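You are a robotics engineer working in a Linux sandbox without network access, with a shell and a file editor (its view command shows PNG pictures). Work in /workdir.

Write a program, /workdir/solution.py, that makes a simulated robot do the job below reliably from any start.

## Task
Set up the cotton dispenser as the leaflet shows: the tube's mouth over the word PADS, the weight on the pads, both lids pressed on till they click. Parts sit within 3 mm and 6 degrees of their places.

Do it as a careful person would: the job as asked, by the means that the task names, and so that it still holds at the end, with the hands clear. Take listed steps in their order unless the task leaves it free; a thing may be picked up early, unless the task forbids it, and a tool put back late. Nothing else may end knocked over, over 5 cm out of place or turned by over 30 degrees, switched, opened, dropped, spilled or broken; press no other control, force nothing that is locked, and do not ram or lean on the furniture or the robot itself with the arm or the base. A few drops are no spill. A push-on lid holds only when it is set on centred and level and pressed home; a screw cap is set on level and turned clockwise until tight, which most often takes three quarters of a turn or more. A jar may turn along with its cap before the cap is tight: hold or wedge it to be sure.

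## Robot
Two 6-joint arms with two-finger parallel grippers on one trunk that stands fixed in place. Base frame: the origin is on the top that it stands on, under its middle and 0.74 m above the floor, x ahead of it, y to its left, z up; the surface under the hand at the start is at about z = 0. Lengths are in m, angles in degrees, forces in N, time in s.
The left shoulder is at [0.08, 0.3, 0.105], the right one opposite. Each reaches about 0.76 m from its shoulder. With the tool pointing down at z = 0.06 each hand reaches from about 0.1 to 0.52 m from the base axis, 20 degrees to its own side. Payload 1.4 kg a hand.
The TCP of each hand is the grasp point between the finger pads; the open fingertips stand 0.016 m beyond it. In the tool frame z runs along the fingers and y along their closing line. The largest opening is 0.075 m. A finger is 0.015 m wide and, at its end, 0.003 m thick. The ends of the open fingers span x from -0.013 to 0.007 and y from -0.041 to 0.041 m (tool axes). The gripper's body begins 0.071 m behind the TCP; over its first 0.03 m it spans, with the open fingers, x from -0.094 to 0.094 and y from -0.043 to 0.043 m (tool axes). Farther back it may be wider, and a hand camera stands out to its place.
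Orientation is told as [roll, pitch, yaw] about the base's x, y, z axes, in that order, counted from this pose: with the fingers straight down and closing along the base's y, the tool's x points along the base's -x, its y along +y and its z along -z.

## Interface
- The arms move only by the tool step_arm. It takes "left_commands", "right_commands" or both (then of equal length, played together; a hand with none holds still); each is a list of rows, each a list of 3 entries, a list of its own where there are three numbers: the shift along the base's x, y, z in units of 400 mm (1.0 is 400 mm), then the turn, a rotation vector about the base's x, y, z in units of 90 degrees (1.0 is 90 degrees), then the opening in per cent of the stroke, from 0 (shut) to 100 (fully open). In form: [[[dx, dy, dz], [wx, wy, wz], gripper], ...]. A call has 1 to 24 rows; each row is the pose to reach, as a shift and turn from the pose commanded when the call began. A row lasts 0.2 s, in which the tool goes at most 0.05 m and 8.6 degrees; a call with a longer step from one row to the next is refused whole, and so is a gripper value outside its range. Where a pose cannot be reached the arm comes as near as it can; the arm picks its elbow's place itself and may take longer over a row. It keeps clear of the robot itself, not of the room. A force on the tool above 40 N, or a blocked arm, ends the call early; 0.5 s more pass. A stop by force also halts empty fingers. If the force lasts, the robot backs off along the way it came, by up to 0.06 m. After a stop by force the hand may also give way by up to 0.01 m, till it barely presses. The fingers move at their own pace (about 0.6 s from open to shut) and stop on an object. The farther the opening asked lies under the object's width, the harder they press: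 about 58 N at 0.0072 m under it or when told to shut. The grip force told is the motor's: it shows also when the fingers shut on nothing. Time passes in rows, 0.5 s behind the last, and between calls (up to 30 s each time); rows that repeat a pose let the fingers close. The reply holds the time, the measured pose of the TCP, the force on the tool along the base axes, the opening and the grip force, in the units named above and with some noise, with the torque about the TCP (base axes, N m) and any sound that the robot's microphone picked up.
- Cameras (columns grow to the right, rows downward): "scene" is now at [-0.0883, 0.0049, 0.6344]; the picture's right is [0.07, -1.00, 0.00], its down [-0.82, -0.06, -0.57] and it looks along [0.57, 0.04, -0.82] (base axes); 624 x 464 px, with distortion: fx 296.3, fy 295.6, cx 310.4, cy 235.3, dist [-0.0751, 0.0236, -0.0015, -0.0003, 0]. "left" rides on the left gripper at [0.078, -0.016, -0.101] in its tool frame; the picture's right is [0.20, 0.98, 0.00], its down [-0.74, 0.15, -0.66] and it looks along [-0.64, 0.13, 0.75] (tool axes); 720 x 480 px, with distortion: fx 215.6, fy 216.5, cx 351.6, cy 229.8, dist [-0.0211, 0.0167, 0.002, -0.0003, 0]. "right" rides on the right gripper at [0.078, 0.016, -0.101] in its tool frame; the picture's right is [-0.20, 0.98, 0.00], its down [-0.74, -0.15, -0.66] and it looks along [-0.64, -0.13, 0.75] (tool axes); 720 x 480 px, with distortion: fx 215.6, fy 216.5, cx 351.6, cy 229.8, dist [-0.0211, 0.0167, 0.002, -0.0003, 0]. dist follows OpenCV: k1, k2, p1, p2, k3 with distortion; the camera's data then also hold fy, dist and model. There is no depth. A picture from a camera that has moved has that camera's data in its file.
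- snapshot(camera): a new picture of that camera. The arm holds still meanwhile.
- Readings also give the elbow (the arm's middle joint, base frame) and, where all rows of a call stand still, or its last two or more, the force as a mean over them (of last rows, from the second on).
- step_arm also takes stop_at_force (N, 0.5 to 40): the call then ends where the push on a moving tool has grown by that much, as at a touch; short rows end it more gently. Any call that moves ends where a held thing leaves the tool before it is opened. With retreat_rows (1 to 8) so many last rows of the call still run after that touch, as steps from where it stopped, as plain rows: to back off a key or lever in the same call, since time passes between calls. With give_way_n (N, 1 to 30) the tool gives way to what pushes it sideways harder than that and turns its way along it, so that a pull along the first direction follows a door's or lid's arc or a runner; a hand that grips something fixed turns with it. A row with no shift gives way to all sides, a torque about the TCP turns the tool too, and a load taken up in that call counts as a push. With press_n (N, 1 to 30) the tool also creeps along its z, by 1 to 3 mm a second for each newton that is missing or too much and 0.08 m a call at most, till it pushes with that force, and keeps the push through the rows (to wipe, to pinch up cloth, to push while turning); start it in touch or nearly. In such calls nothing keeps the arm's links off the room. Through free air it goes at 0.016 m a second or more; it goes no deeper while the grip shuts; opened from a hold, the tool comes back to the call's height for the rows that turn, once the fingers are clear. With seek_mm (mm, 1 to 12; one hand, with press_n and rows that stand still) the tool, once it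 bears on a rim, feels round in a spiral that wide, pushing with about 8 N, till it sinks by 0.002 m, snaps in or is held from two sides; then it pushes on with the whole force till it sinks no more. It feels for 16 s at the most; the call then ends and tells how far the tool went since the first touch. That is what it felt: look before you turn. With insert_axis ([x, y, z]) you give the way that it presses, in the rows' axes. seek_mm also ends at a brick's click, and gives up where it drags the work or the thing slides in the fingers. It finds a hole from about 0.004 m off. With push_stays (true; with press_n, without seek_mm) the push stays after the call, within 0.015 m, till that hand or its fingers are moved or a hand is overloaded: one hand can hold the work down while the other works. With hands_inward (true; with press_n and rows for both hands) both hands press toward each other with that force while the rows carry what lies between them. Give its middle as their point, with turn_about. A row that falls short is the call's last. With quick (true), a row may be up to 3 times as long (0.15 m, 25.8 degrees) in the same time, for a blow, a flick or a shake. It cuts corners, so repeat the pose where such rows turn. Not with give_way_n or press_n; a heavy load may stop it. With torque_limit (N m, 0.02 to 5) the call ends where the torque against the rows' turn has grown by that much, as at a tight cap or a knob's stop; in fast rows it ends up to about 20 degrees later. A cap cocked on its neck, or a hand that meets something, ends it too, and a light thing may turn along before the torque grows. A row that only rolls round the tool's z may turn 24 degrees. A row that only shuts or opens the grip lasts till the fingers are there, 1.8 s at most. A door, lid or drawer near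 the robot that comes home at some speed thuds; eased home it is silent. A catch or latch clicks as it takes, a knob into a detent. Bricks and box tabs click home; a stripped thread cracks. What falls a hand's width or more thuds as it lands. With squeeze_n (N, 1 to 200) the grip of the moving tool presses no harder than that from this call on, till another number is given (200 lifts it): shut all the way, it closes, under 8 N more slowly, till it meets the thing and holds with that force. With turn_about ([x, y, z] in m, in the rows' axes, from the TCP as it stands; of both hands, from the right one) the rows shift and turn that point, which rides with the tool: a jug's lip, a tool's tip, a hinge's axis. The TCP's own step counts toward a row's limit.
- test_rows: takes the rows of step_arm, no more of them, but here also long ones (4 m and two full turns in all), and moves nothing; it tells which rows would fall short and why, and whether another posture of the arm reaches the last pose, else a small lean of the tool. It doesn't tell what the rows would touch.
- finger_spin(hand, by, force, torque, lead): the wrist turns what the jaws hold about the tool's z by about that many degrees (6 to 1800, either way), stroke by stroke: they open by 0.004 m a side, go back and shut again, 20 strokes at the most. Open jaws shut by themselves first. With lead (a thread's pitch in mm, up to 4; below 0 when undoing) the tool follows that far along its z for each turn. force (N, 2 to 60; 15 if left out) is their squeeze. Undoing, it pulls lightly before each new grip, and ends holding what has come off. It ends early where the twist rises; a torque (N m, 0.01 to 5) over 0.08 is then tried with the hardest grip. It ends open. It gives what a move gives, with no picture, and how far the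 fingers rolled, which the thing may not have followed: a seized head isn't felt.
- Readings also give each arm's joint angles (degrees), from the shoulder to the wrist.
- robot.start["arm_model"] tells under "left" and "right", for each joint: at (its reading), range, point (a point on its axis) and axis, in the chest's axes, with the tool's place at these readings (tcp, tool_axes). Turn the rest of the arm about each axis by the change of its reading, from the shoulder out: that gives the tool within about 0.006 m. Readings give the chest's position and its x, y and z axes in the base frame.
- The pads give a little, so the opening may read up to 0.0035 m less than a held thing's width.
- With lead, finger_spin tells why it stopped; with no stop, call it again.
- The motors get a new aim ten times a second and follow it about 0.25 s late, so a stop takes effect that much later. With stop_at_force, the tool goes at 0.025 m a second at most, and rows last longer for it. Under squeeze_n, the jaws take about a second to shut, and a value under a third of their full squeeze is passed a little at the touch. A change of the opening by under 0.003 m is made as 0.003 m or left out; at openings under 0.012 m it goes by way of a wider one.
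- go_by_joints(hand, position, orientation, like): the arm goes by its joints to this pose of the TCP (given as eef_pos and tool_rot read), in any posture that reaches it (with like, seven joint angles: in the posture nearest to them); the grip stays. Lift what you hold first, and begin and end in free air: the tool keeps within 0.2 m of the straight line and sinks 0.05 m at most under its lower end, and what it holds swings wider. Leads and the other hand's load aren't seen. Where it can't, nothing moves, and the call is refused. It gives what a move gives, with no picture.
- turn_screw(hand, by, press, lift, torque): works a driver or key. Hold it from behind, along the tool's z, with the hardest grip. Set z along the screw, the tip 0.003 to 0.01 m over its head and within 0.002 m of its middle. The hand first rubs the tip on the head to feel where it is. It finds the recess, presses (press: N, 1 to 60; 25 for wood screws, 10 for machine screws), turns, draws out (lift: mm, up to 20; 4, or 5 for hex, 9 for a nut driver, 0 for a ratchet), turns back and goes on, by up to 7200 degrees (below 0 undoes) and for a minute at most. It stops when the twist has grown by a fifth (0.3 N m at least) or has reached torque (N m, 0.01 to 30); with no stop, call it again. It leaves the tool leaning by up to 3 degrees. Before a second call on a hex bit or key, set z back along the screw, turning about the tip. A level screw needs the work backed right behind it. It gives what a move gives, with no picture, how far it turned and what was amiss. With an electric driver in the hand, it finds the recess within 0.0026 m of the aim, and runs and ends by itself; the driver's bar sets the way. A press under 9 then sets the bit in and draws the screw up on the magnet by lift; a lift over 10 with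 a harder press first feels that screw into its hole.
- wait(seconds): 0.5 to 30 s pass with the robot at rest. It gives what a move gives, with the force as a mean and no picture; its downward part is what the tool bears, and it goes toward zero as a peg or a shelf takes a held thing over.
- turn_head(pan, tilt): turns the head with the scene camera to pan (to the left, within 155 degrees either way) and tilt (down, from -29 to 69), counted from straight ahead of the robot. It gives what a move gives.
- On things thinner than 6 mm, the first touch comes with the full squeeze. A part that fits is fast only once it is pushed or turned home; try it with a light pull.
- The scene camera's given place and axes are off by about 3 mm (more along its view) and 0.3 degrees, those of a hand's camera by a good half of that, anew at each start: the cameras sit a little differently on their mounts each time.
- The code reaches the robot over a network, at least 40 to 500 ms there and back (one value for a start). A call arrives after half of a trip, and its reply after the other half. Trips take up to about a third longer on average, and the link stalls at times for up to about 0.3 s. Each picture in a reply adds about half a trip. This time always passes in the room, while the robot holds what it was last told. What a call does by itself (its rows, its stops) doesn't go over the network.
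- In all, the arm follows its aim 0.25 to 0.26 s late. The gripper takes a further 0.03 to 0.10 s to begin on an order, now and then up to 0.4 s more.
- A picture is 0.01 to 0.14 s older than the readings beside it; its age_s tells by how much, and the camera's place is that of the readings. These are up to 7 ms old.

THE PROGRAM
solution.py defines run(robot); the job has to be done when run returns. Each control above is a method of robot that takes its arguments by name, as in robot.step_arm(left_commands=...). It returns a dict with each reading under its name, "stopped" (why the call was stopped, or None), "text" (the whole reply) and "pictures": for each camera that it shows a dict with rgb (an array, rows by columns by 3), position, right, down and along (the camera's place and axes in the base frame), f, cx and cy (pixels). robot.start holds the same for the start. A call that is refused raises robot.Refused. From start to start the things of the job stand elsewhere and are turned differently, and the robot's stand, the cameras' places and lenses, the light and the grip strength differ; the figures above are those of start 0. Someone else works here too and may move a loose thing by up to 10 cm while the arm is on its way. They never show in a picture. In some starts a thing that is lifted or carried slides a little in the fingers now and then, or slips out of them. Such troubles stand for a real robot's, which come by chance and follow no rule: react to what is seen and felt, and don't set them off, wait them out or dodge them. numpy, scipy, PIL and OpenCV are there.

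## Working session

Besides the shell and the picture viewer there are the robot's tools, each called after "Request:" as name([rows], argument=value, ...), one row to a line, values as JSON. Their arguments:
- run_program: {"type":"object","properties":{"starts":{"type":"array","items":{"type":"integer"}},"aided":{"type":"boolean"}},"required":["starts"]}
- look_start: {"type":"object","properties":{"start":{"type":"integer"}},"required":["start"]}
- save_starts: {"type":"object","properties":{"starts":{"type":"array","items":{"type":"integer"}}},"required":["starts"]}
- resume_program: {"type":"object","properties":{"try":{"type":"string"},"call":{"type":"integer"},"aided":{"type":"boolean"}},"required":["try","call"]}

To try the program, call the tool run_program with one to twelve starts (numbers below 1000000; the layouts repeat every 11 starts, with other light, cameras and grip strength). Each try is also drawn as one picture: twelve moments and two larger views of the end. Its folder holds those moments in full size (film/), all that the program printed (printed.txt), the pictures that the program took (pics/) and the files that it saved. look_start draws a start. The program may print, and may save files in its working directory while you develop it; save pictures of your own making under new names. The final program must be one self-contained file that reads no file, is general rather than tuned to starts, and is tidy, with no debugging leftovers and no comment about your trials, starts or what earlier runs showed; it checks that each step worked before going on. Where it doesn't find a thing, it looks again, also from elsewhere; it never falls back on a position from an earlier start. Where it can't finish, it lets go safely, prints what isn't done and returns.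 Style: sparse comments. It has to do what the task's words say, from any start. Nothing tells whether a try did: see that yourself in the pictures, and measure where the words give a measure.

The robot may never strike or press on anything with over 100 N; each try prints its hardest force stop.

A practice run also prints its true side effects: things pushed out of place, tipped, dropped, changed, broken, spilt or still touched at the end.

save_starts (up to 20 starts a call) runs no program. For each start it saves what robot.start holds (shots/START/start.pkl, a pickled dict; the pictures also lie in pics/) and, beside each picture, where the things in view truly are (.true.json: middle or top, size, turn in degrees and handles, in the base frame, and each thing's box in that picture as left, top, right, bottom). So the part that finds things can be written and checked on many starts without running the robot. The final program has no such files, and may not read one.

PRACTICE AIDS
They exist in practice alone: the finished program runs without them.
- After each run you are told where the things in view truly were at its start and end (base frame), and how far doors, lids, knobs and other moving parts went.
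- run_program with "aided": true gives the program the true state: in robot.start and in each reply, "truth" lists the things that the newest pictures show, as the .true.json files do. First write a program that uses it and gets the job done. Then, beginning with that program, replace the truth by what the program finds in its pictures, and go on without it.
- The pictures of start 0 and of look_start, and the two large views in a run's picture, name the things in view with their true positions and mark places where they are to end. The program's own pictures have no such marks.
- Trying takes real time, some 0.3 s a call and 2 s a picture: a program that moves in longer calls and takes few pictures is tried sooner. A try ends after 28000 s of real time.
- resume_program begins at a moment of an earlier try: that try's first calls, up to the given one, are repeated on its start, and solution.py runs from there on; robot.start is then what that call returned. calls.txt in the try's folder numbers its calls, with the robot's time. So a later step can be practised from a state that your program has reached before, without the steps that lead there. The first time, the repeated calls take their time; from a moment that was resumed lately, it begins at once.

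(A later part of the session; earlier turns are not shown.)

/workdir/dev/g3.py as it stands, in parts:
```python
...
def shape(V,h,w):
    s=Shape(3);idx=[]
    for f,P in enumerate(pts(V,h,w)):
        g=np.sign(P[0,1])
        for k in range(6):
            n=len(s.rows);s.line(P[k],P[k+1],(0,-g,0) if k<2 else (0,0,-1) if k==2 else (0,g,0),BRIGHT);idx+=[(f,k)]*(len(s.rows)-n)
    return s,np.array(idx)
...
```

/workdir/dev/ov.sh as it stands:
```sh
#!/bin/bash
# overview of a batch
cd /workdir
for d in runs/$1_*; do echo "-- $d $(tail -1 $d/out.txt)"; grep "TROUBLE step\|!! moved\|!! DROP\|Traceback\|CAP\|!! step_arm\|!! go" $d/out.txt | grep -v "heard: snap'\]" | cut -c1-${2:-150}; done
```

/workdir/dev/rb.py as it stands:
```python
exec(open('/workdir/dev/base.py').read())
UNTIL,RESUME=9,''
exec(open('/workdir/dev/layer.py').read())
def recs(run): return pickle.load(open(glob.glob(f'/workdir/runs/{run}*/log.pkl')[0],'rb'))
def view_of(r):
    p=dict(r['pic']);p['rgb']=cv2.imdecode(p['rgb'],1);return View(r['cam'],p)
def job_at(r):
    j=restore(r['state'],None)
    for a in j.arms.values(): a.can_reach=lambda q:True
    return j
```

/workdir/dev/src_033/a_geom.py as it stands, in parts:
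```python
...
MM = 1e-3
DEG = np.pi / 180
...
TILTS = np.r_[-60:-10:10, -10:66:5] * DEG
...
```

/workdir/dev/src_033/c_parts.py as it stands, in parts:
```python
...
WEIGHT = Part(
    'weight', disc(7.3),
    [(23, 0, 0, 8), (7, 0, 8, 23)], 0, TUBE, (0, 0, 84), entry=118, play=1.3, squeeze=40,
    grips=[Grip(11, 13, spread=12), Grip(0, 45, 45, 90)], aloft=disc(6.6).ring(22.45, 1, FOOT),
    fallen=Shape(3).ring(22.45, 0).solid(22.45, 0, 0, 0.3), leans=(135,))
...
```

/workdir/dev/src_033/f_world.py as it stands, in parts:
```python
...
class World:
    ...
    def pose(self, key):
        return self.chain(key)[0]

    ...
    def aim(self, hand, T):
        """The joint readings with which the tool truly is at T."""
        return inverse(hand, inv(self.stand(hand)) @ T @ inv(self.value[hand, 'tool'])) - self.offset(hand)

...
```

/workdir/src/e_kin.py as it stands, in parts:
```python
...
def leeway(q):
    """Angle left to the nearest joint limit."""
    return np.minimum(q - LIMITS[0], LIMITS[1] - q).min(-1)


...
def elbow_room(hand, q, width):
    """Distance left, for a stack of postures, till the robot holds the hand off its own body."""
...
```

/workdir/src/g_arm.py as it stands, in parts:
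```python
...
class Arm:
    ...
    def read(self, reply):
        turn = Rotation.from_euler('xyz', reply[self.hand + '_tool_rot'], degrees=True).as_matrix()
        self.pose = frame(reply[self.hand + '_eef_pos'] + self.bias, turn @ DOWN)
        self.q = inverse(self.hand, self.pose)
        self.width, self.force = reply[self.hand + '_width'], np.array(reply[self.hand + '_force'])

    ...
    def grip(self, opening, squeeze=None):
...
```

```bash
cd /workdir && dev/ov.sh 034; grep -n "== step weight" runs/034_start86/out.txt; awk '/== step weight/{f=1} f' runs/034_start86/out.txt | grep -v "obs.*None  d\|obs.*\(toner\|bud\|square\|jar\|round\)" | head -120 | cut -c1-210
```

```text
-- runs/034_start73 [476 942] END real 1128s
[159 362] !! step_arm ["left hand out of reach, approached as far as the arm can: row 5 (row 5: the arm would meet the robot's body; short by 0.003 m 
[160 363] TROUBLE step the left arm fell short
[168 381] !! moved round lid [0.231, 0.459, 0.014] [0.273, 0.412, 0.014] tilt 0 yaw -114.0 -107.0
[174 390] !! step_arm ["left hand out of reach, approached as far as the arm can: row 1 (row 1: the arm would meet the robot's body; short by 0.004 m 
[175 390] TROUBLE step the left arm fell short
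-- runs/034_start74 [379 630] END real 863s
-- runs/034_start79 [398 769] END real 974s
[207 398] !! moved jar [0.403, -0.173, 0.044] [0.412, -0.099, 0.044] tilt 0 yaw -67.0 -66.0
[208 398] TROUBLE step the jar is not where it was
[227 436] TROUBLE step the jar is not where it was
-- runs/034_start80 [359 776] END real 981s
-- runs/034_start81 [389 735] END real 995s
[247 458] !! moved square lid [0.161, -0.125, 0.014] [0.13, -0.168, 0.014] tilt 0 yaw -91.0 -92.0
[249 459] TROUBLE step the square lid is not where it was
-- runs/034_start82 [346 649] END real 867s
[51 123] !! moved pad stack [0.271, 0.336, 0.033] [0.31, 0.408, 0.033] tilt 0 yaw -90.0 -86.0
[52 123] TROUBLE step the pad stack is not where it was
-- runs/034_start83 [383 668] END real 916s
-- runs/034_start84 [386 719] END real 939s
[114 235] !! step_arm ["left hand out of reach, approached as far as the arm can: row 3 (row 3: the arm would meet the robot's body; short by 0.005 m 
[115 236] TROUBLE step the left arm fell short
[129 262] !! step_arm ["left hand out of reach, approached as far as the arm can: row 3 (row 3: the arm would meet the robot's body; short by 0.008 m 
[130 263] TROUBLE step the left arm fell short
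-- runs/034_start85 [319 585] END real 816s
-- runs/034_start86 [216 464] END real 695s
[55 143] !! step_arm ['stopped in row 10 (left hand): the held thing left the tool; the commanded pose is now the measured one']
[55 143] TROUBLE step the left arm was stopped (stopped in row 10 (left hand): the held thing left the tool; the commanded pose is now the measured on
[184 404] !! step_arm ['stopped in row 6 (left hand): the held thing left the tool; the commanded pose is now the measured one']
[184 404] TROUBLE step the left arm was stopped (stopped in row 6 (left hand): the held thing left the tool; the commanded pose is now the measured on
[195 429] TROUBLE step no arm can bring the weight to its place
[201 440] TROUBLE step no arm can bring the weight to its place
[204 443] TROUBLE step no arm can bring the weight to its place
[211 454] TROUBLE step no arm can bring the weight to its place
-- runs/034_start87 [388 805] END real 999s
[172 369] !! moved jar [0.344, -0.14, 0.044] [0.284, -0.17, 0.044] tilt 0 yaw -95.0 -99.0
[173 369] TROUBLE step the jar is not where it was
-- runs/034_start88 [360 658] END real 903s
[276 499] !! moved square lid [0.207, -0.197, 0.014] [0.288, -0.227, 0.014] tilt 0 yaw -89.0 -96.0
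[277 499] TROUBLE step the square lid is not where it was
406:[172 386] == step weight real 618s
435:[190 415] == step weight real 643s
465:[200 440] == step weight real 671s
475:[203 443] == step weight real 675s
485:[206 446] == step weight real 679s
[172 386] == step weight real 618s
[173 386]     obs scene block True q0.67 s0 n213 d [-0. -0.  0.  0. -0. -0.] err [-4.2 -1.5  0.2] -0.5
[173 386]     obs scene weight True q0.53 s0 n58 q0.53 s0 n58 d [ 0.   0.  -0.1 -0.   0.   0. ] err [-4.8 -0.6 -0.6] 0.0
[173 386] == pick weight real 620s
[174 389]    grip (0.037000000000000005,) width 36.7 0.0
[176 392]    follow left to [-36. -26.  47. -36.   5.  19.] miss [-0.27 -0.28 -0.06 -0.03  0.03  0.23] mm [ 0.  -1.1  1.1] F [-2.1 -0.4 -0.4]
[177 392]     obs left block True q0.78 s1 n105 d [-0.2 -0.  -0.6  0.1  0.1 -0.1] err [-4.3 -1.5  0.2] -0.5
[177 392]     obs left weight True q0.87 s0 n57 q0.87 s0 n57 d [ 0.3  0.1  0.2  0.   0.1 -0.1] err [-4.8 -0.6 -0.6] 0.0
[178 395]    follow left to [-36. -24.  53. -44.   5.  19.] miss [-0.03 -0.32  0.06 -0.02 -0.11  0.19] mm [-0.2 -0.6  0.6] F [-2.8 -0.2  0.6]
[179 395]     obs left block True q0.77 s0 n80 d [-0.1 -0.3 -0.1  0.   0.  -0.1] err [-4.3 -1.5  0.2] -0.5
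[179 395]     obs left weight True q0.82 s2 n51 q0.82 s2 n51 d [-0.5  0.1  0.6  0.   0.  -0. ] err [-4.8 -0.6 -0.5] 0.0
[180 397]    stroke [ 0  0  0 -1  0  1] by [ 0.    0.    0.   -0.52  0.   -0.2 ] miss [ 0.02 -0.09 -0.    0.1   0.03 -0.27]
[180 397]   trim [ 1.8  -1.08 -6.19 -0.97 -1.67 -0.15] -> [ 0.17 -0.5  -6.61 -0.88 -1.31  0.28]
[181 399]    bow 2.51 push 0 moved [-0.01  2.25 -0.07  0.06  0.04  0.01] F [ 1.  -2.5 -2.6]
[181 399]   lower rest [ 0.17  0.46  0.75  0.8   1.16 -0.24]
[183 402]    grip (0, 40) width 12.7 34.2
[184 404] !! step_arm ['stopped in row 6 (left hand): the held thing left the tool; the commanded pose is now the measured one']
[184 404] !! width 0.0127 0.0 43.3
[184 404] TROUBLE pick the left arm was stopped (stopped in row 6 (left hand): the held thing left the tool; the commanded pose is now the measured one)
[184 404] TROUBLE step the left arm was stopped (stopped in row 6 (left hand): the held thing left the tool; the commanded pose is now the measured one)
[184 404] == recover None real 636s
[186 408]    follow left to [-36. -24.  36. -26.   5.  18.] miss [ 0.13  0.25 -0.2   0.15 -0.02 -0.2 ] mm [0.4 0.3 0.2] F [ 0.6 -0.6 -0.2]
[187 410]    grip (0.075,) width 75.0 0.1
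[190 415]    follow left to [  0. -38.  -9. -50.   0.   0.] miss [ 0.29  0.03 -0.97  0.04  0.31  0.02] mm [-3.2  2.   6. ] F [-0.4 -1.   2.4]
[190 415] == step weight real 643s
[191 415]     obs scene block True q0.70 s0 n213 d [-0. -0.  0.  0. -0. -0.] err [-4.3 -1.5  0.1] -0.5
[192 415]     obs scene block True q0.70 s0 n213 d [-0. -0.  0.  0. -0. -0.] err [-4.3 -1.5  0.1] -0.5
[192 415]     cands [(0.01, 265, 478), (0.01, 287, 488), (-0.04, 256, 467), (-0.04, 522, 319)]
[192 415]     obs scene weight None q0.34 s5 n47 d [0. 0. 0. 0. 0. 0.] err [ 64.4 275.6   1.8] -0.0
[192 415]     obs scene weight True q0.44 s2 n41 d [-3.7 -2.5 -0.3 -1.6  0.1 -6.6] err [ 75.3 280.7   1.7] -0.0
[192 415]   search scene weight True 9.1s err [ 75.3 280.7   1.7] -0.0
[192 415]    grip (0.075,) width 75.0 0.1
[194 429]    follow left to [ 18. -29.  26. -20.  20.  37.] miss [ 0.22  0.33 -0.22  0.21 -0.15 -0.07] mm [-0.1  0.4 -0.1] F [0.6 0.6 0.9]
[195 429]     obs left weight True q0.58 s2 n20 q0.57 s1 n20 d [ 0.6 -1.7 -0.9  0.1 -0.   1.4] err [ 76.4 279.9   1.6] -0.0
[195 429] TROUBLE step no arm can bring the weight to its place
[195 429] == recover None real 665s
[197 433]    follow left to [ 18. -25.  12. -10.  20.  37.] miss [-0.03 -0.22  0.61 -0.35  0.05  0.13] mm [-0.2 -0.1 -2. ] F [-2.4  0.4 -2.1]
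[200 440]    follow left to [ -0. -38.  -8. -50.   0.   0.] miss [-0.46 -0.49  0.2  -0.41  0.37  0.05] mm [-2.7 -0.8  2.2] F [-0.3 -1.3 -0.9]
[200 440] == step weight real 671s
[201 440]     obs scene block True q0.70 s0 n213 d [-0. -0.  0.  0. -0. -0.] err [-4.  -1.4  0.1] -0.5
[201 440]     obs scene weight True q0.41 s1 n41 q0.44 s0 n41 d [-0.3 -0.5 -0.1 -0.4  0.   0. ] err [ 76.4 279.5   1.6] 0.0
[201 440] TROUBLE step no arm can bring the weight to its place
[201 440] == recover None real 674s
[203 443] == step weight real 675s
[204 443]     obs scene block True q0.70 s0 n213 d [-0. -0.  0.  0. -0. -0.] err [-3.9 -1.4  0.2] -0.5
[204 443]     obs scene weight True q0.39 s1 n41 q0.34 s5 n41 d [-0.8  0.4 -0.   0.   0.   0.1] err [ 75.5 279.9   1.6] -0.0
[204 443] TROUBLE step no arm can bring the weight to its place
[204 443] == recover None real 678s
[206 446] == step weight real 679s
[207 446]     obs scene block True q0.69 s0 n213 d [-0. -0.  0.  0. -0. -0.] err [-3.9 -1.5  0.2] -0.5
[207 446]     obs scene weight False q0.20 s1 n41 q0.32 s4 n41 d [0. 0. 0. 0. 0. 0.] err [ 75.5 280.    1.6] -0.0
[207 446]     cands [(0.26, 177, 487), (0.23, 323, 488), (0.22, 358, 485), (0.14, 391, 460)]
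[207 446]     obs scene weight True q0.66 s9 n41 d [ 1.7 -0.4 -0.7 -4.3  0.  -0.7] err [-28.6 280.8   1.8] -0.0
[207 446]   search scene weight True 1.1s err [-28.6 280.8   1.8] -0.0
[207 446]    grip (0.075,) width 75.0 0.0
[210 454]    follow left to [ 30. -34.  27.  -9.  20.  48.] miss [-0.04  0.21  0.26 -0.13 -0.74 -0.23] mm [ 1.2 -1.8 -1.9] F [-2.1  1.8 -1.3]
[211 454]     obs left weight True q0.38 s1 n20 q0.66 s6 n20 d [ 1.9 -5.3 -0.5 -0.   0.   8.5] err [-25.7 276.2   1.7] -0.0
[211 454] TROUBLE step no arm can bring the weight to its place
[211 454] == recover None real 689s
[213 458]    follow left to [ 30. -40.  19.  -7.  20.  48.] miss [-0.11  0.33  0.11 -0.08  0.5   0.4 ] mm [ 0.4  1.4 -0.9] F [ 0.5 -0.9 -1.4]
[216 464]    follow left to [ -0. -38.  -9. -50.   1.  -0.] miss [-0.39  0.05 -0.65  0.39  0.98 -0.12] mm [-2.   1.4  2.3] F [-0.4 -3.3  1.1]
[216 464] END real 695s
```

View /workdir/runs/034_start86/film.png

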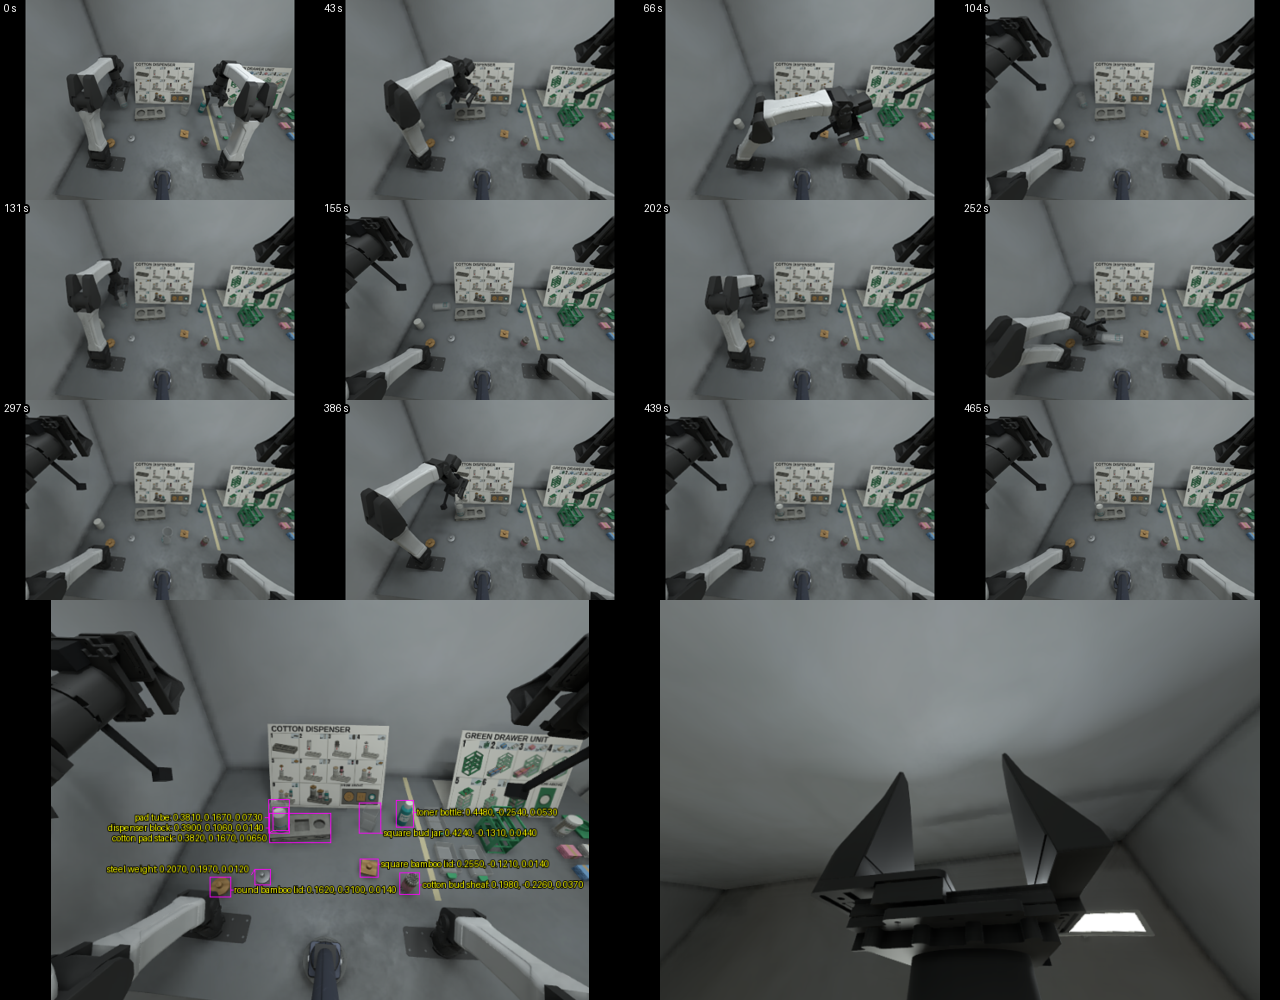

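```bash
cd /workdir && for r in 034_start84 034_start73 033_start73 032_start62 030_start40; do echo "--- $r"; awk '/== step weight/{f=1} /== step round/{f=0} f' runs/$r/out.txt | grep -v "obs\|cands\|search" | awk '/== insert/{exit} 1' | cut -c1-230 | head -48; done; grep -n "jar" runs/034_start79/out.txt | grep -v "None  d" | tail -22 | cut -c1-170
```

```text
--- 034_start84
[105 220] == step weight real 421s
[106 220] == pick weight real 423s
[107 224]    grip (0.037000000000000005,) width 36.9 0.1
[109 228]    follow left to [ 50. -36.  51. -23.   4.  27.] miss [ 0.24 -0.15 -0.26  0.02 -1.13 -0.58] mm [ 2.5 -0.9  1.5] F [-2.5  1.4 -0.1]
[111 231]    follow left to [ 49. -35.  58. -31.   5.  28.] miss [ 0.15 -0.16 -0.23  0.01 -0.26 -0.12] mm [1.1 0.7 1.2] F [-0.3 -0.6  0.1]
[113 234]    stroke [ 0  0  1 -1  0  1] by [ 0.    0.    0.98 -1.21  0.    0.06] miss [ 0.16  0.55 -0.48 -0.19 -0.1  -0.47]
[114 235] !! step_arm ["left hand out of reach, approached as far as the arm can: row 3 (row 3: the arm would meet the robot's body; short by 0.005 m and 1.0 degrees)"]
[115 236] TROUBLE pick the left arm fell short
[115 236] TROUBLE step the left arm fell short
[115 236] == recover None real 436s
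[117 240]    follow left to [ 49. -35.  47. -20.   5.  28.] miss [ 0.21  0.41  0.02 -0.28  0.07  0.2 ] mm [ 0.3  1.1 -0.8] F [ 1.1 -1.2 -0.7]
[120 247]    follow left to [  2. -38.  -9. -49.  -3.   0.] miss [ 1.73 -0.13 -0.98  0.7  -2.82  0.15] mm [-4.6 -1.6  3.8] F [-0.3  1.9  2.9]
[120 247] == step weight real 444s
[121 247] == pick weight real 448s
[121 247]    grip (0.037000000000000005,) width 36.9 0.2
[123 253]    follow left to [ 49. -36.  52. -23.   5.  28.] miss [ 0.35  0.01  0.1  -0.08 -0.35 -0.45] mm [-0.1 -0.2 -0.4] F [-0.8  1.  -1.4]
[125 256]    follow left to [ 49. -35.  58. -31.   6.  29.] miss [ 0.25 -0.01  0.02 -0.07 -0.28 -0.23] mm [ 0.3  0.  -0. ] F [-0.7 -1.   0.1]
[127 259]    stroke [ 0  0  1 -1  1  0] by [ 0.    0.    0.84 -1.3   0.22  0.  ] miss [ 0.1  -0.02 -0.04  0.25 -0.23  0.02]
[128 261]    stroke [ 0  0  0 -1  1  0] by [ 0.    0.    0.   -0.27  0.18  0.  ] miss [ 0.22 -0.02 -0.   -0.35 -0.08 -0.17]
[129 262] !! step_arm ["left hand out of reach, approached as far as the arm can: row 3 (row 3: the arm would meet the robot's body; short by 0.008 m and 2.0 degrees)"]
[130 263] TROUBLE pick the left arm fell short
[130 263] TROUBLE step the left arm fell short
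[130 263] == recover None real 463s
[132 267]    follow left to [ 48. -36.  48. -20.   5.  28.] miss [-0.23  0.57  0.29  0.04 -0.01  0.2 ] mm [-0.6 -1.6 -2.2] F [-0.3 -0.1 -0.9]
[135 274]    follow left to [ -0. -38.  -8. -50.  -1.   0.] miss [-0.03 -0.2   0.08  0.02 -1.26  0.22] mm [-1.2 -3.9  0.1] F [0.8 0.8 1.3]
[135 274] == step weight real 469s
[136 274] == pick weight real 471s
[136 274]    grip (0.037000000000000005,) width 36.9 0.0
[138 280]    follow left to [ 49. -36.  51. -23.   6.  28.] miss [ 0.12  0.09  0.02  0.09  0.22 -0.18] mm [-1.1  0.2 -0.3] F [-0.9  1.   0.1]
[140 283]    follow left to [ 48. -35.  58. -31.   6.  29.] miss [-0.12  0.38 -0.1  -0.35 -0.21  0.39] mm [ 1.9  0.5 -0.2] F [ 1.4 -0.7 -1.1]
[142 285]    stroke [-1  0  1 -1  1  1] by [ 0.25  0.    0.95 -1.01  0.42 -0.25] miss [ 0.11  0.08  0.18 -0.04  0.01  0.21]
[142 285]   trim [ 0.28  3.18 -5.56  2.53 -2.01 -0.08] -> [ 0.12  0.11 -0.47  0.1  -0.42 -0.48]
[142 285]   lower rest [0.13 0.18 0.47 0.11 0.23 0.48]
[144 288]    grip (0, 40) width 12.9 34.5
[145 291]    follow left to [ 48. -35.  52. -23.   6.  29.] miss [-0.07  0.59  0.55 -0.3   0.03  0.23] mm [-0.8 -1.2 -3.3] F [ 1.1 -0.5 -2.1]
--- 034_start73
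[153 351] == step weight real 559s
[154 351] == pick weight real 562s
[155 354]    grip (0.037000000000000005,) width 36.9 0.0
[157 360]    follow left to [ 50. -37.  52. -23.   5.  27.] miss [ 0.67 -0.76 -0.07 -0.01 -0.16 -1.01] mm [-0.8  1.4  1.5] F [-0.4  0.6 -0.1]
[159 362] !! step_arm ["left hand out of reach, approached as far as the arm can: row 5 (row 5: the arm would meet the robot's body; short by 0.003 m and 0.0 degrees)"]
[160 363] TROUBLE pick the left arm fell short
[160 363] TROUBLE step the left arm fell short
[160 363] == recover None real 571s
[162 367]    follow left to [ 50. -37.  47. -18.   5.  28.] miss [-0.06  0.16 -0.17  0.25  0.01  0.17] mm [-0.1 -0.4  0.5] F [-0.6  0.4 -0.4]
[165 374]    follow left to [ -2. -38.  -9. -50.   1.  -0.] miss [-1.82 -0.24 -0.59  0.44  1.3  -0.44] mm [-4.  -3.   2.8] F [-0.7 -2.8  4.3]
[165 374] == step weight real 579s
[166 374] == pick weight real 582s
[166 374]    grip (0.037000000000000005,) width 36.9 0.0
[168 381] !! moved round lid [0.231, 0.459, 0.014] [0.273, 0.412, 0.014] tilt 0 yaw -114.0 -107.0
[168 381]    follow left to [ 49. -35.  51. -23.   5.  29.] miss [-0.28  0.72 -0.38 -0.27  0.03  0.6 ] mm [2.3 1.4 0.5] F [2.4 1.4 0.9]
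[170 384]    follow left to [ 49. -35.  58. -30.   5.  28.] miss [ 0.31 -0.09 -0.31  0.33 -0.16 -0.3 ] mm [-0.1  0.3  1.5] F [-1.1  3.1  1.2]
[172 386]    stroke [ 1  0  1 -1  0 -1] by [-0.28  0.    1.08 -1.67  0.    0.14] miss [ 0.03  0.09  0.35 -0.48 -0.07  0.11]
[173 388]    stroke [ 0  0  0 -1  1 -1] by [ 0.    0.    0.    0.3   0.05 -0.11] miss [ 0.37 -0.05 -0.01  0.36 -0.2  -0.11]
[174 390] !! step_arm ["left hand out of reach, approached as far as the arm can: row 1 (row 1: the arm would meet the robot's body; short by 0.004 m and 1.0 degrees)"]
[175 390] TROUBLE pick the left arm fell short
[175 390] TROUBLE step the left arm fell short
[175 390] == recover None real 594s
[177 395]    follow left to [ 49. -36.  49. -19.   5.  29.] miss [-0.18  0.23  0.29  0.21  0.08  0.24] mm [-1.2 -1.8 -1.6] F [-0.4 -0.9 -1.4]
[181 403]    follow left to [  2. -38.  -8. -50.  -3.   0.] miss [ 1.89 -0.18 -0.22 -0.21 -2.67  0.29] mm [-2.  -0.5  2.9] F [-0.2 -0.3  1.5]
[181 403] == step weight real 602s
[183 408]    grip (0.075,) width 74.9 0.0
[185 412]    follow left to [ 29. -18.  18. -13.  -1.  -4.] miss [ 0.58 -0.25  0.66 -0.12 -0.13 -0.51] mm [-2.6  0.8 -2.2] F [-0.9 -0.1 -2.2]
[186 412] == pick weight real 614s
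[188 418]    grip (0.037000000000000005,) width 35.9 0.1
[190 422]    follow left to [ 50. -37.  51. -23.   5.  27.] miss [ 1.07 -0.2  -0.38 -0.07 -0.3  -1.42] mm [-0.5  2.7  2. ] F [-1.7  0.5 -0.1]
[192 425]    follow left to [ 50. -35.  58. -31.   5.  28.] miss [ 0.68  0.11  0.21 -0.63 -0.09 -0.52] mm [-0.2  2.  -1.1] F [0.5 0.1 0.2]
[194 427]    stroke [-1  0  1 -1  1  1] by [-0.39  0.    0.74 -0.85 -0.26  0.2 ] miss [ 0.52 -0.01 -0.42  0.1  -0.1  -0.18]
[195 429]    stroke [-1  0  1  0  0  1] by [-0.36  0.    0.21  0.    0.    0.18] miss [-0.11  0.12 -0.03 -0.04  0.06  0.3 ]
[195 429]   trim [ 2.86  0.71 -4.6   2.01 -1.65 -0.21] -> [-0.29 -0.   -2.31  1.01 -0.32 -0.32]
[196 431]    bow 1.49 push 0 moved [-0.11  1.7   0.03  0.04 -0.09 -0.16] F [-0.2  2.3 -0.7]
[196 431]   lower rest [ 0.04 -0.87 -0.58 -1.35  0.54  0.03]
[198 434]    grip (0, 40) width 13.0 33.5
[199 437]    follow left to [ 49. -34.  52. -23.   5.  29.] miss [ 0.04  0.53  0.62 -0.41  0.08  0.21] mm [-1.  -0.9 -3.5] F [ 1.8 -0.8 -1.5]
--- 033_start73
[271 545] == step weight real 780s
[272 545] == pick weight real 783s
[273 548]    grip (0.037000000000000005,) width 36.9 0.1
[275 553]    follow left to [ 50. -37.  51. -23.   5.  27.] miss [ 0.43 -0.21 -0.49 -0.19 -0.37 -0.95] mm [1.5 2.4 2.5] F [-0.6  0.4 -0.4]
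[277 556]    follow left to [ 49. -36.  58. -30.   5.  27.] miss [ 0.32 -0.87  0.13  0.12  0.01 -0.74] mm [-1.1  0.5  0.8] F [-1.1 -1.1 -0.9]
[279 559]    stroke [ 0  0  1 -1  1  1] by [ 0.    0.    0.73 -1.46 -0.34  0.45] miss [ 0.04 -0.09  0.11  0.19 -0.15  0.23]
[280 561]    stroke [ 0  0  0 -1  1  0] by [ 0.    0.    0.   -0.25  0.18  0.  ] miss [ 0.11 -0.06  0.07 -0.03 -0.26 -0.04]
[280 561]   trim [ 4.37  3.03 -6.38  2.48 -2.29  0.54] -> [-0.4   0.32 -2.81  0.56  0.24 -0.16]
[281 563]    bow 1.80 push 0 moved [ 0.08  1.22  0.02 -0.04 -0.1  -0.08] F [ 2.4  0.2 -0.6]
[281 563]   lower rest [ 0.88  0.09  0.75 -0.25 -0.63  0.14]
[283 566]    grip (0, 40) width 13.0 38.1
[284 568]    follow left to [ 50. -37.  52. -22.   5.  27.] miss [ 0.58 -0.62  0.33  0.46 -0.09 -0.66] mm [-3.  -1.6 -0.4] F [ 0.5 -2.7 -1.7]
--- 032_start62
[137 253] == step weight real 521s
[138 253] == pick weight real 524s
[139 255]    grip (0.037000000000000005,) width 36.8 0.1
[141 260]    follow left to [ 50. -37.  52. -23.   5.  34.] miss [ 0.08 -0.33 -0.01  0.11 -1.26 -0.68] mm [ 2.  -2.4  0.8] F [-2.7 -0.4  0.5]
[143 262]    follow left to [ 49. -36.  58. -30.   6.  36.] miss [-0.53 -0.31  0.01 -0.01 -0.25  0.5 ] mm [ 1.9 -1.   0.5] F [ 0.  -0.8  0.9]
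[145 264]    stroke [-1  0  1 -1  1  0] by [ 0.36  0.    0.81 -1.41  0.46  0.  ] miss [-1.19 -0.14  0.28  0.06 -0.06  0.27]
[146 266]    stroke [-1  0  1  0  1  1] by [ 0.62  0.   -0.32  0.    0.59  0.35] miss [-0.44 -0.22 -0.05  0.05 -0.16  0.3 ]
[147 268]    stroke [-1  0  0  0  1  0] by [0.28 0.   0.   0.   0.32 0.  ] miss [-0.22  0.07 -0.06 -0.12  0.04  0.13]
[147 268]   trim [ 1.62  4.97 -6.21  2.98 -1.89  0.53] -> [-0.75 -0.2  -3.74  0.21 -0.84 -0.09]
[148 270]    bow 2.32 push 0 moved [-0.13  1.38  0.04  0.07 -0.02 -0.01] F [ 1.4  1.8 -0.3]
[148 270]   lower rest [ 1.32  0.35  1.26  0.32  0.35 -0.07]
[150 272]    grip (0, 40) width 12.8 35.8
[151 274]    follow left to [ 48. -36.  52. -22.   7.  37.] miss [ 0.1  -0.15  0.36  0.15 -0.02  0.04] mm [-1.5 -1.5 -1.3] F [ 0.4 -0.6 -2.1]
--- 030_start40
[108 211] == step weight real 435s
[109 211] == pick weight real 437s
[110 214]    grip (0.037000000000000005,) width 36.8 0.1
[112 218]    follow left to [ 49. -37.  52. -23.   4.  28.] miss [-0.14 -0.39  0.01 -0.09 -0.48 -0.26] mm [ 1.5 -0.6  0.6] F [-1.  -0.8 -0.4]
[114 221]    follow left to [ 49. -36.  58. -31.   5.  28.] miss [ 0.09 -0.25  0.1  -0.19 -0.29 -0.43] mm [ 0.6  0.1 -0. ] F [-0.7 -1.2 -0.7]
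[116 223]    stroke [-1  0  1 -1  0  1] by [ 0.17  0.    0.71 -1.13  0.    0.33] miss [-0.19 -0.04  0.04  0.3  -0.04  0.03]
[117 225]    stroke [ 0  0  0 -1  1  1] by [ 0.    0.    0.   -0.33  0.22  0.18] miss [ 0.21  0.08 -0.1  -0.1  -0.21 -0.23]
[117 225]   trim [ 2.39  2.91 -5.38  2.42 -1.65  0.67] -> [-0.38 -0.4  -2.54  0.68 -0.05  0.16]
[118 226]    bow 1.62 push 0 moved [ 0.02  1.48 -0.02  0.01 -0.02 -0.  ] F [-0.5 -0.1 -0.7]
[118 226]   lower rest [ 0.47  0.44  0.18 -0.65  0.01 -0.15]
[120 229]    grip (0, 40) width 12.9 32.5
[121 232]    follow left to [ 49. -35.  51. -23.   5.  29.] miss [-0.19  0.22  0.18  0.07  0.01  0.22] mm [-0.4 -1.2 -1.1] F [ 2.2 -0.6 -1.5]
482:[237 462]     obs left jar True q0.57 s1 n79 d [ 0.1  1.4  1.  -0.5  0.2  0.2] err [-2.  -2.4  0.7] 7.0
483:[237 462]     obs left jar True q0.36 s1 n100 d [ 1.1  1.2  0.2  0.1  0.1 -1.5] err [-0.8 -1.3  0.7] -1.3
484:[237 462]   search left jar True 18.3s err [-0.8 -1.3  0.7] -1.3
492:[244 487]     obs right jar True q0.64 s13 n100 q0.68 s1 n100 d [-0.8 -1.9 -0.5  0.1 -0.1  1. ] err [-1.9 -3.6  0.5] -0.4
493:[244 487] == pick jar real 716s
497:[248 493]     obs right jar True q0.46 s1 n100 q0.47 s0 n100 d [-0.4 -0.4  0.4 -0.1  0.1  0.1] err [-2.  -3.7  0.5] -0.2
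500:[250 496]     obs right jar True q0.42 s1 n100 q0.42 s0 n100 d [-0.4 -0.5  0.2 -0.   0.  -0.1] err [-2.  -3.8  0.5] -0.2
509:[257 510] == insert jar real 735s
512:[261 517]     obs right jar True q0.34 s10 n113 q0.54 s1 n116 d [ 0.2  0.5 -4.8  0.  -0.3 -0.8] err [-2.9 -3.1 -0.9] -0.5
520:[267 528]     obs right jar True q0.50 s0 n116 q0.50 s0 n116 d [ 0.  -0.1 -0.  -0.1 -0.  -0.1] err [-3.  -2.3 -0.8] -0.7
526:[271 534]     obs right jar True q0.50 s0 n116 q0.50 s0 n116 d [-0. -0. -0. -0. -0. -0.] err [-2.7 -3.  -0.4] -1.0
533:[274 540]     obs right jar True q0.41 s0 n70 q0.43 s0 n71 d [-0. -0. -0. -0.  0. -0.] err [-2.6 -3.  -0.2] -1.2
537:[277 544]     obs right jar True q0.68 s1 n94 d [-0.   0.  -0.3 -0.2 -0.3  0.9] err [-2.9 -2.7 -0.4] -0.3
560:[293 574]     obs right jar True q0.67 s0 n83 d [-0.1  0.1 -0.1  0.1  0.2  0. ] err [-2.9 -2.8 -0.4] -0.3
565:[295 577]     obs right jar True q0.66 s0 n83 d [-0.  -0.   0.1  0.   0.1 -0. ] err [-2.9 -2.8 -0.4] -0.3
575:[299 586]     obs right jar True q0.57 s1 n80 d [ 0.1 -0.1  0.4 -0.   0.1 -0. ] err [-2.8 -2.8 -0.1] -0.3
581:[302 591]     obs right jar True q0.69 s0 n94 d [-0.1 -0.   0.  -0.1  0.  -0. ] err [-2.8 -2.8 -0.1] -0.4
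607:[322 630]     obs left jar True q0.62 s1 n72 d [ 0.  -0.1 -0.1  0.2 -0.   0.1] err [-2.8 -2.9 -0.1] -0.3
619:[331 647]     obs left jar True q0.55 s0 n69 d [-0.  -0.  -0.   0.1 -0.   0. ] err [-2.8 -2.9 -0.2] -0.3
627:[336 655]     obs left jar True q0.58 s0 n69 d [-0. -0. -0.  0. -0.  0.] err [-2.8 -2.9 -0.2] -0.3
637:[341 664]     obs left jar True q0.56 s1 n67 d [ 0.  -0.  -0.1  0.1 -0.  -0. ] err [-2.8 -2.9 -0.2] -0.3
642:[344 668]     obs left jar True q0.33 s0 n55 d [ 0. -0. -0.  0. -0.  0.] err [-2.8 -2.9 -0.2] -0.3
```

```bash
cd /workdir && python - <<'EOF'
exec(open('dev/rb.py').read())
R=recs('034_start84');r=next(r for r in R if r['kind']=='pic' and r['n']==106);j=job_at(r)
p=WEIGHT;T=j.world.pose(p);G=T@p.grip.grasps
q=j.world.aim('left',G.reshape(-1,4,4))
for w in (.037,.025):
    room=elbow_room('left',q,w).reshape(G.shape[:2])/MM;lee=(leeway(q)/DEG).reshape(room.shape)
    room[lee<2.5]=-99
    print('width',w);print('roll',(q[:,5].reshape(room.shape)[9]/DEG).round().astype(int)[np.r_[-9:0,0:22]])
    for t in range(5,13): print('%4d'%round(TILTS[t]/DEG),room[t,np.r_[-9:0,0:22]].round().astype(int))
for x in R:
    if x['kind']=='step_arm' and x['n'] in (113,114): print(x['n'],x['rep']['time_s'],len(x['kw']['left_commands']),x['rep']['left_eef_pos'],x['rep']['text'][:200])
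    if x['kind']=='go_by_joints': print(x['n'],x['rep']['time_s'],x['kw'],x['rep']['left_eef_pos'])
EOF
```

```text
width 0.037
roll [-105  -98  -90  -82  -75  -68  -60  -53  -46  -39  -32  -26  -19  -12   -6    1    8   14   21   28   35   42   49   56   63   70   77   85   93  100  108]
 -10 [ -3  -2   0   2   5   9  13  12   3  -5 -12 -18 -20 -20 -16 -10  -3   6   7   6   6   6   7   8   9   7   1  -5  -9 -12 -13]
  -5 [ -6  -1  -1   1   3   5   9  13   5  -5 -15 -22 -27 -28 -25 -18  -9   1   7   6   6   6   6   7   8   8   2  -2  -5  -7  -7]
   0 [ -8  -1  -1  -1   1   2   5   8   5  -5 -15 -26 -34 -37 -33 -25 -15  -4   6   6   6   6   6   7   7   5   3   1  -1  -2  -7]
   5 [ -9  -1  -1  -1  -1   0   1   4   5  -7 -18 -28 -38 -45 -42 -32 -23 -12   0   6   6   6   6   5   3   2   1   1   2   0  -8]
  10 [ -9  -2   0  -1  -2  -2  -2   0   1  -6 -19 -32 -44 -53 -50 -42 -30 -17  -5   6   5   5   2   1   0  -1   0   1   2  -2  -8]
  15 [ -8  -2   2   0  -3  -4  -4  -4  -3  -4 -18 -33 -46 -57 -58 -48 -34 -22 -11   1   2   0  -2  -3  -3  -2  -1   1   4  -2 -99]
  20 [-99  -2   3   1  -2  -5  -6  -7  -7  -5 -14 -29 -43 -55 -57 -52 -41 -28 -15  -1  -3  -5  -6  -6  -5  -3  -1   2   3 -99 -99]
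  25 [-99 -99   3   3  -1  -5  -7  -9  -9  -9  -9 -23 -38 -52 -66 -59 -45 -30 -16  -6  -8  -9  -9  -8  -6  -4   0   4 -99 -99 -99]
width 0.025
roll [-105  -98  -90  -82  -75  -68  -60  -53  -46  -39  -32  -26  -19  -12   -6    1    8   14   21   28   35   42   49   56   63   70   77   85   93  100  108]
 -10 [  2   4   6   8  11  14  17  12   3  -5 -12 -18 -20 -20 -16 -10  -3   6  12  12  12  12  13  13  13  10   3  -2  -7 -11 -13]
  -5 [  0   4   5   6   8  11  14  16   5  -5 -15 -22 -27 -28 -25 -18  -9   1  11  12  12  12  12  13  14  11   5   0  -4  -6  -7]
   0 [ -2   5   5   5   6   8  10  12   5  -5 -15 -26 -34 -37 -33 -25 -15  -4   6  12  12  12  12  13  12  10   7   3   0  -1  -2]
   5 [ -3   4   5   5   5   5   7   8   5  -7 -18 -28 -38 -45 -42 -32 -23 -12   0  12  12  12  12  10   8   8   7   7   6   5  -2]
  10 [ -3   3   6   5   4   3   4   4   6  -6 -19 -32 -44 -53 -50 -42 -30 -17  -5   6  10   8   7   6   5   5   6   7   8   4  -2]
  15 [ -2   3   8   5   3   2   1   1   2  -4 -18 -33 -46 -57 -58 -48 -34 -22 -11   1   5   3   2   2   3   3   5   7   9   4 -99]
  20 [-99   4   9   7   4   1   0  -2  -2  -2 -14 -29 -43 -55 -57 -52 -41 -28 -15  -1   0  -1  -1  -1   1   2   5   8   8 -99 -99]
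  25 [-99 -99   8   7   5   1  -1  -3  -5  -5  -9 -23 -38 -52 -66 -59 -45 -30 -16  -4  -5  -5  -4  -3  -1   2   6   9 -99 -99 -99]
113 233.6 6 [0.1396, 0.3822, 0.0332] time_s: 233.6
left_eef_pos: [0.1396, 0.3822, 0.0332]
left_tool_rot: [0.6, -9.9, 77.4]
left_force: [2.8, -0.3, -0.3]
left_wrist_torque: [0.03, -0.01, -0.01]
left_width: 0.0369
left_grip_force: 0.1
left
114 235.0 6 [0.1397, 0.3819, 0.0331] time_s: 235.0
left_eef_pos: [0.1397, 0.3819, 0.0331]
left_tool_rot: [0.6, -9.9, 77.3]
left_force: [0.3, 2.1, 1.8]
left_wrist_torque: [-0.01, 0.04, -0.07]
left_width: 0.0369
left_grip_force: 0.0
left_j
115 235.9 {'hand': 'left', 'position': [0.13963745547616602, 0.3832389162937789, 0.033657502950053375], 'orientation': [0.6000000000000009, -9.900000000000007, 77.3]} [0.1395, 0.3821, 0.0332]
130 262.9 {'hand': 'left', 'position': [0.13975965816046007, 0.3816623090477671, 0.03222963212933994], 'orientation': [0.3999999999999942, -10.000000000000002, 77.2]} [0.1399, 0.3805, 0.0319]
```

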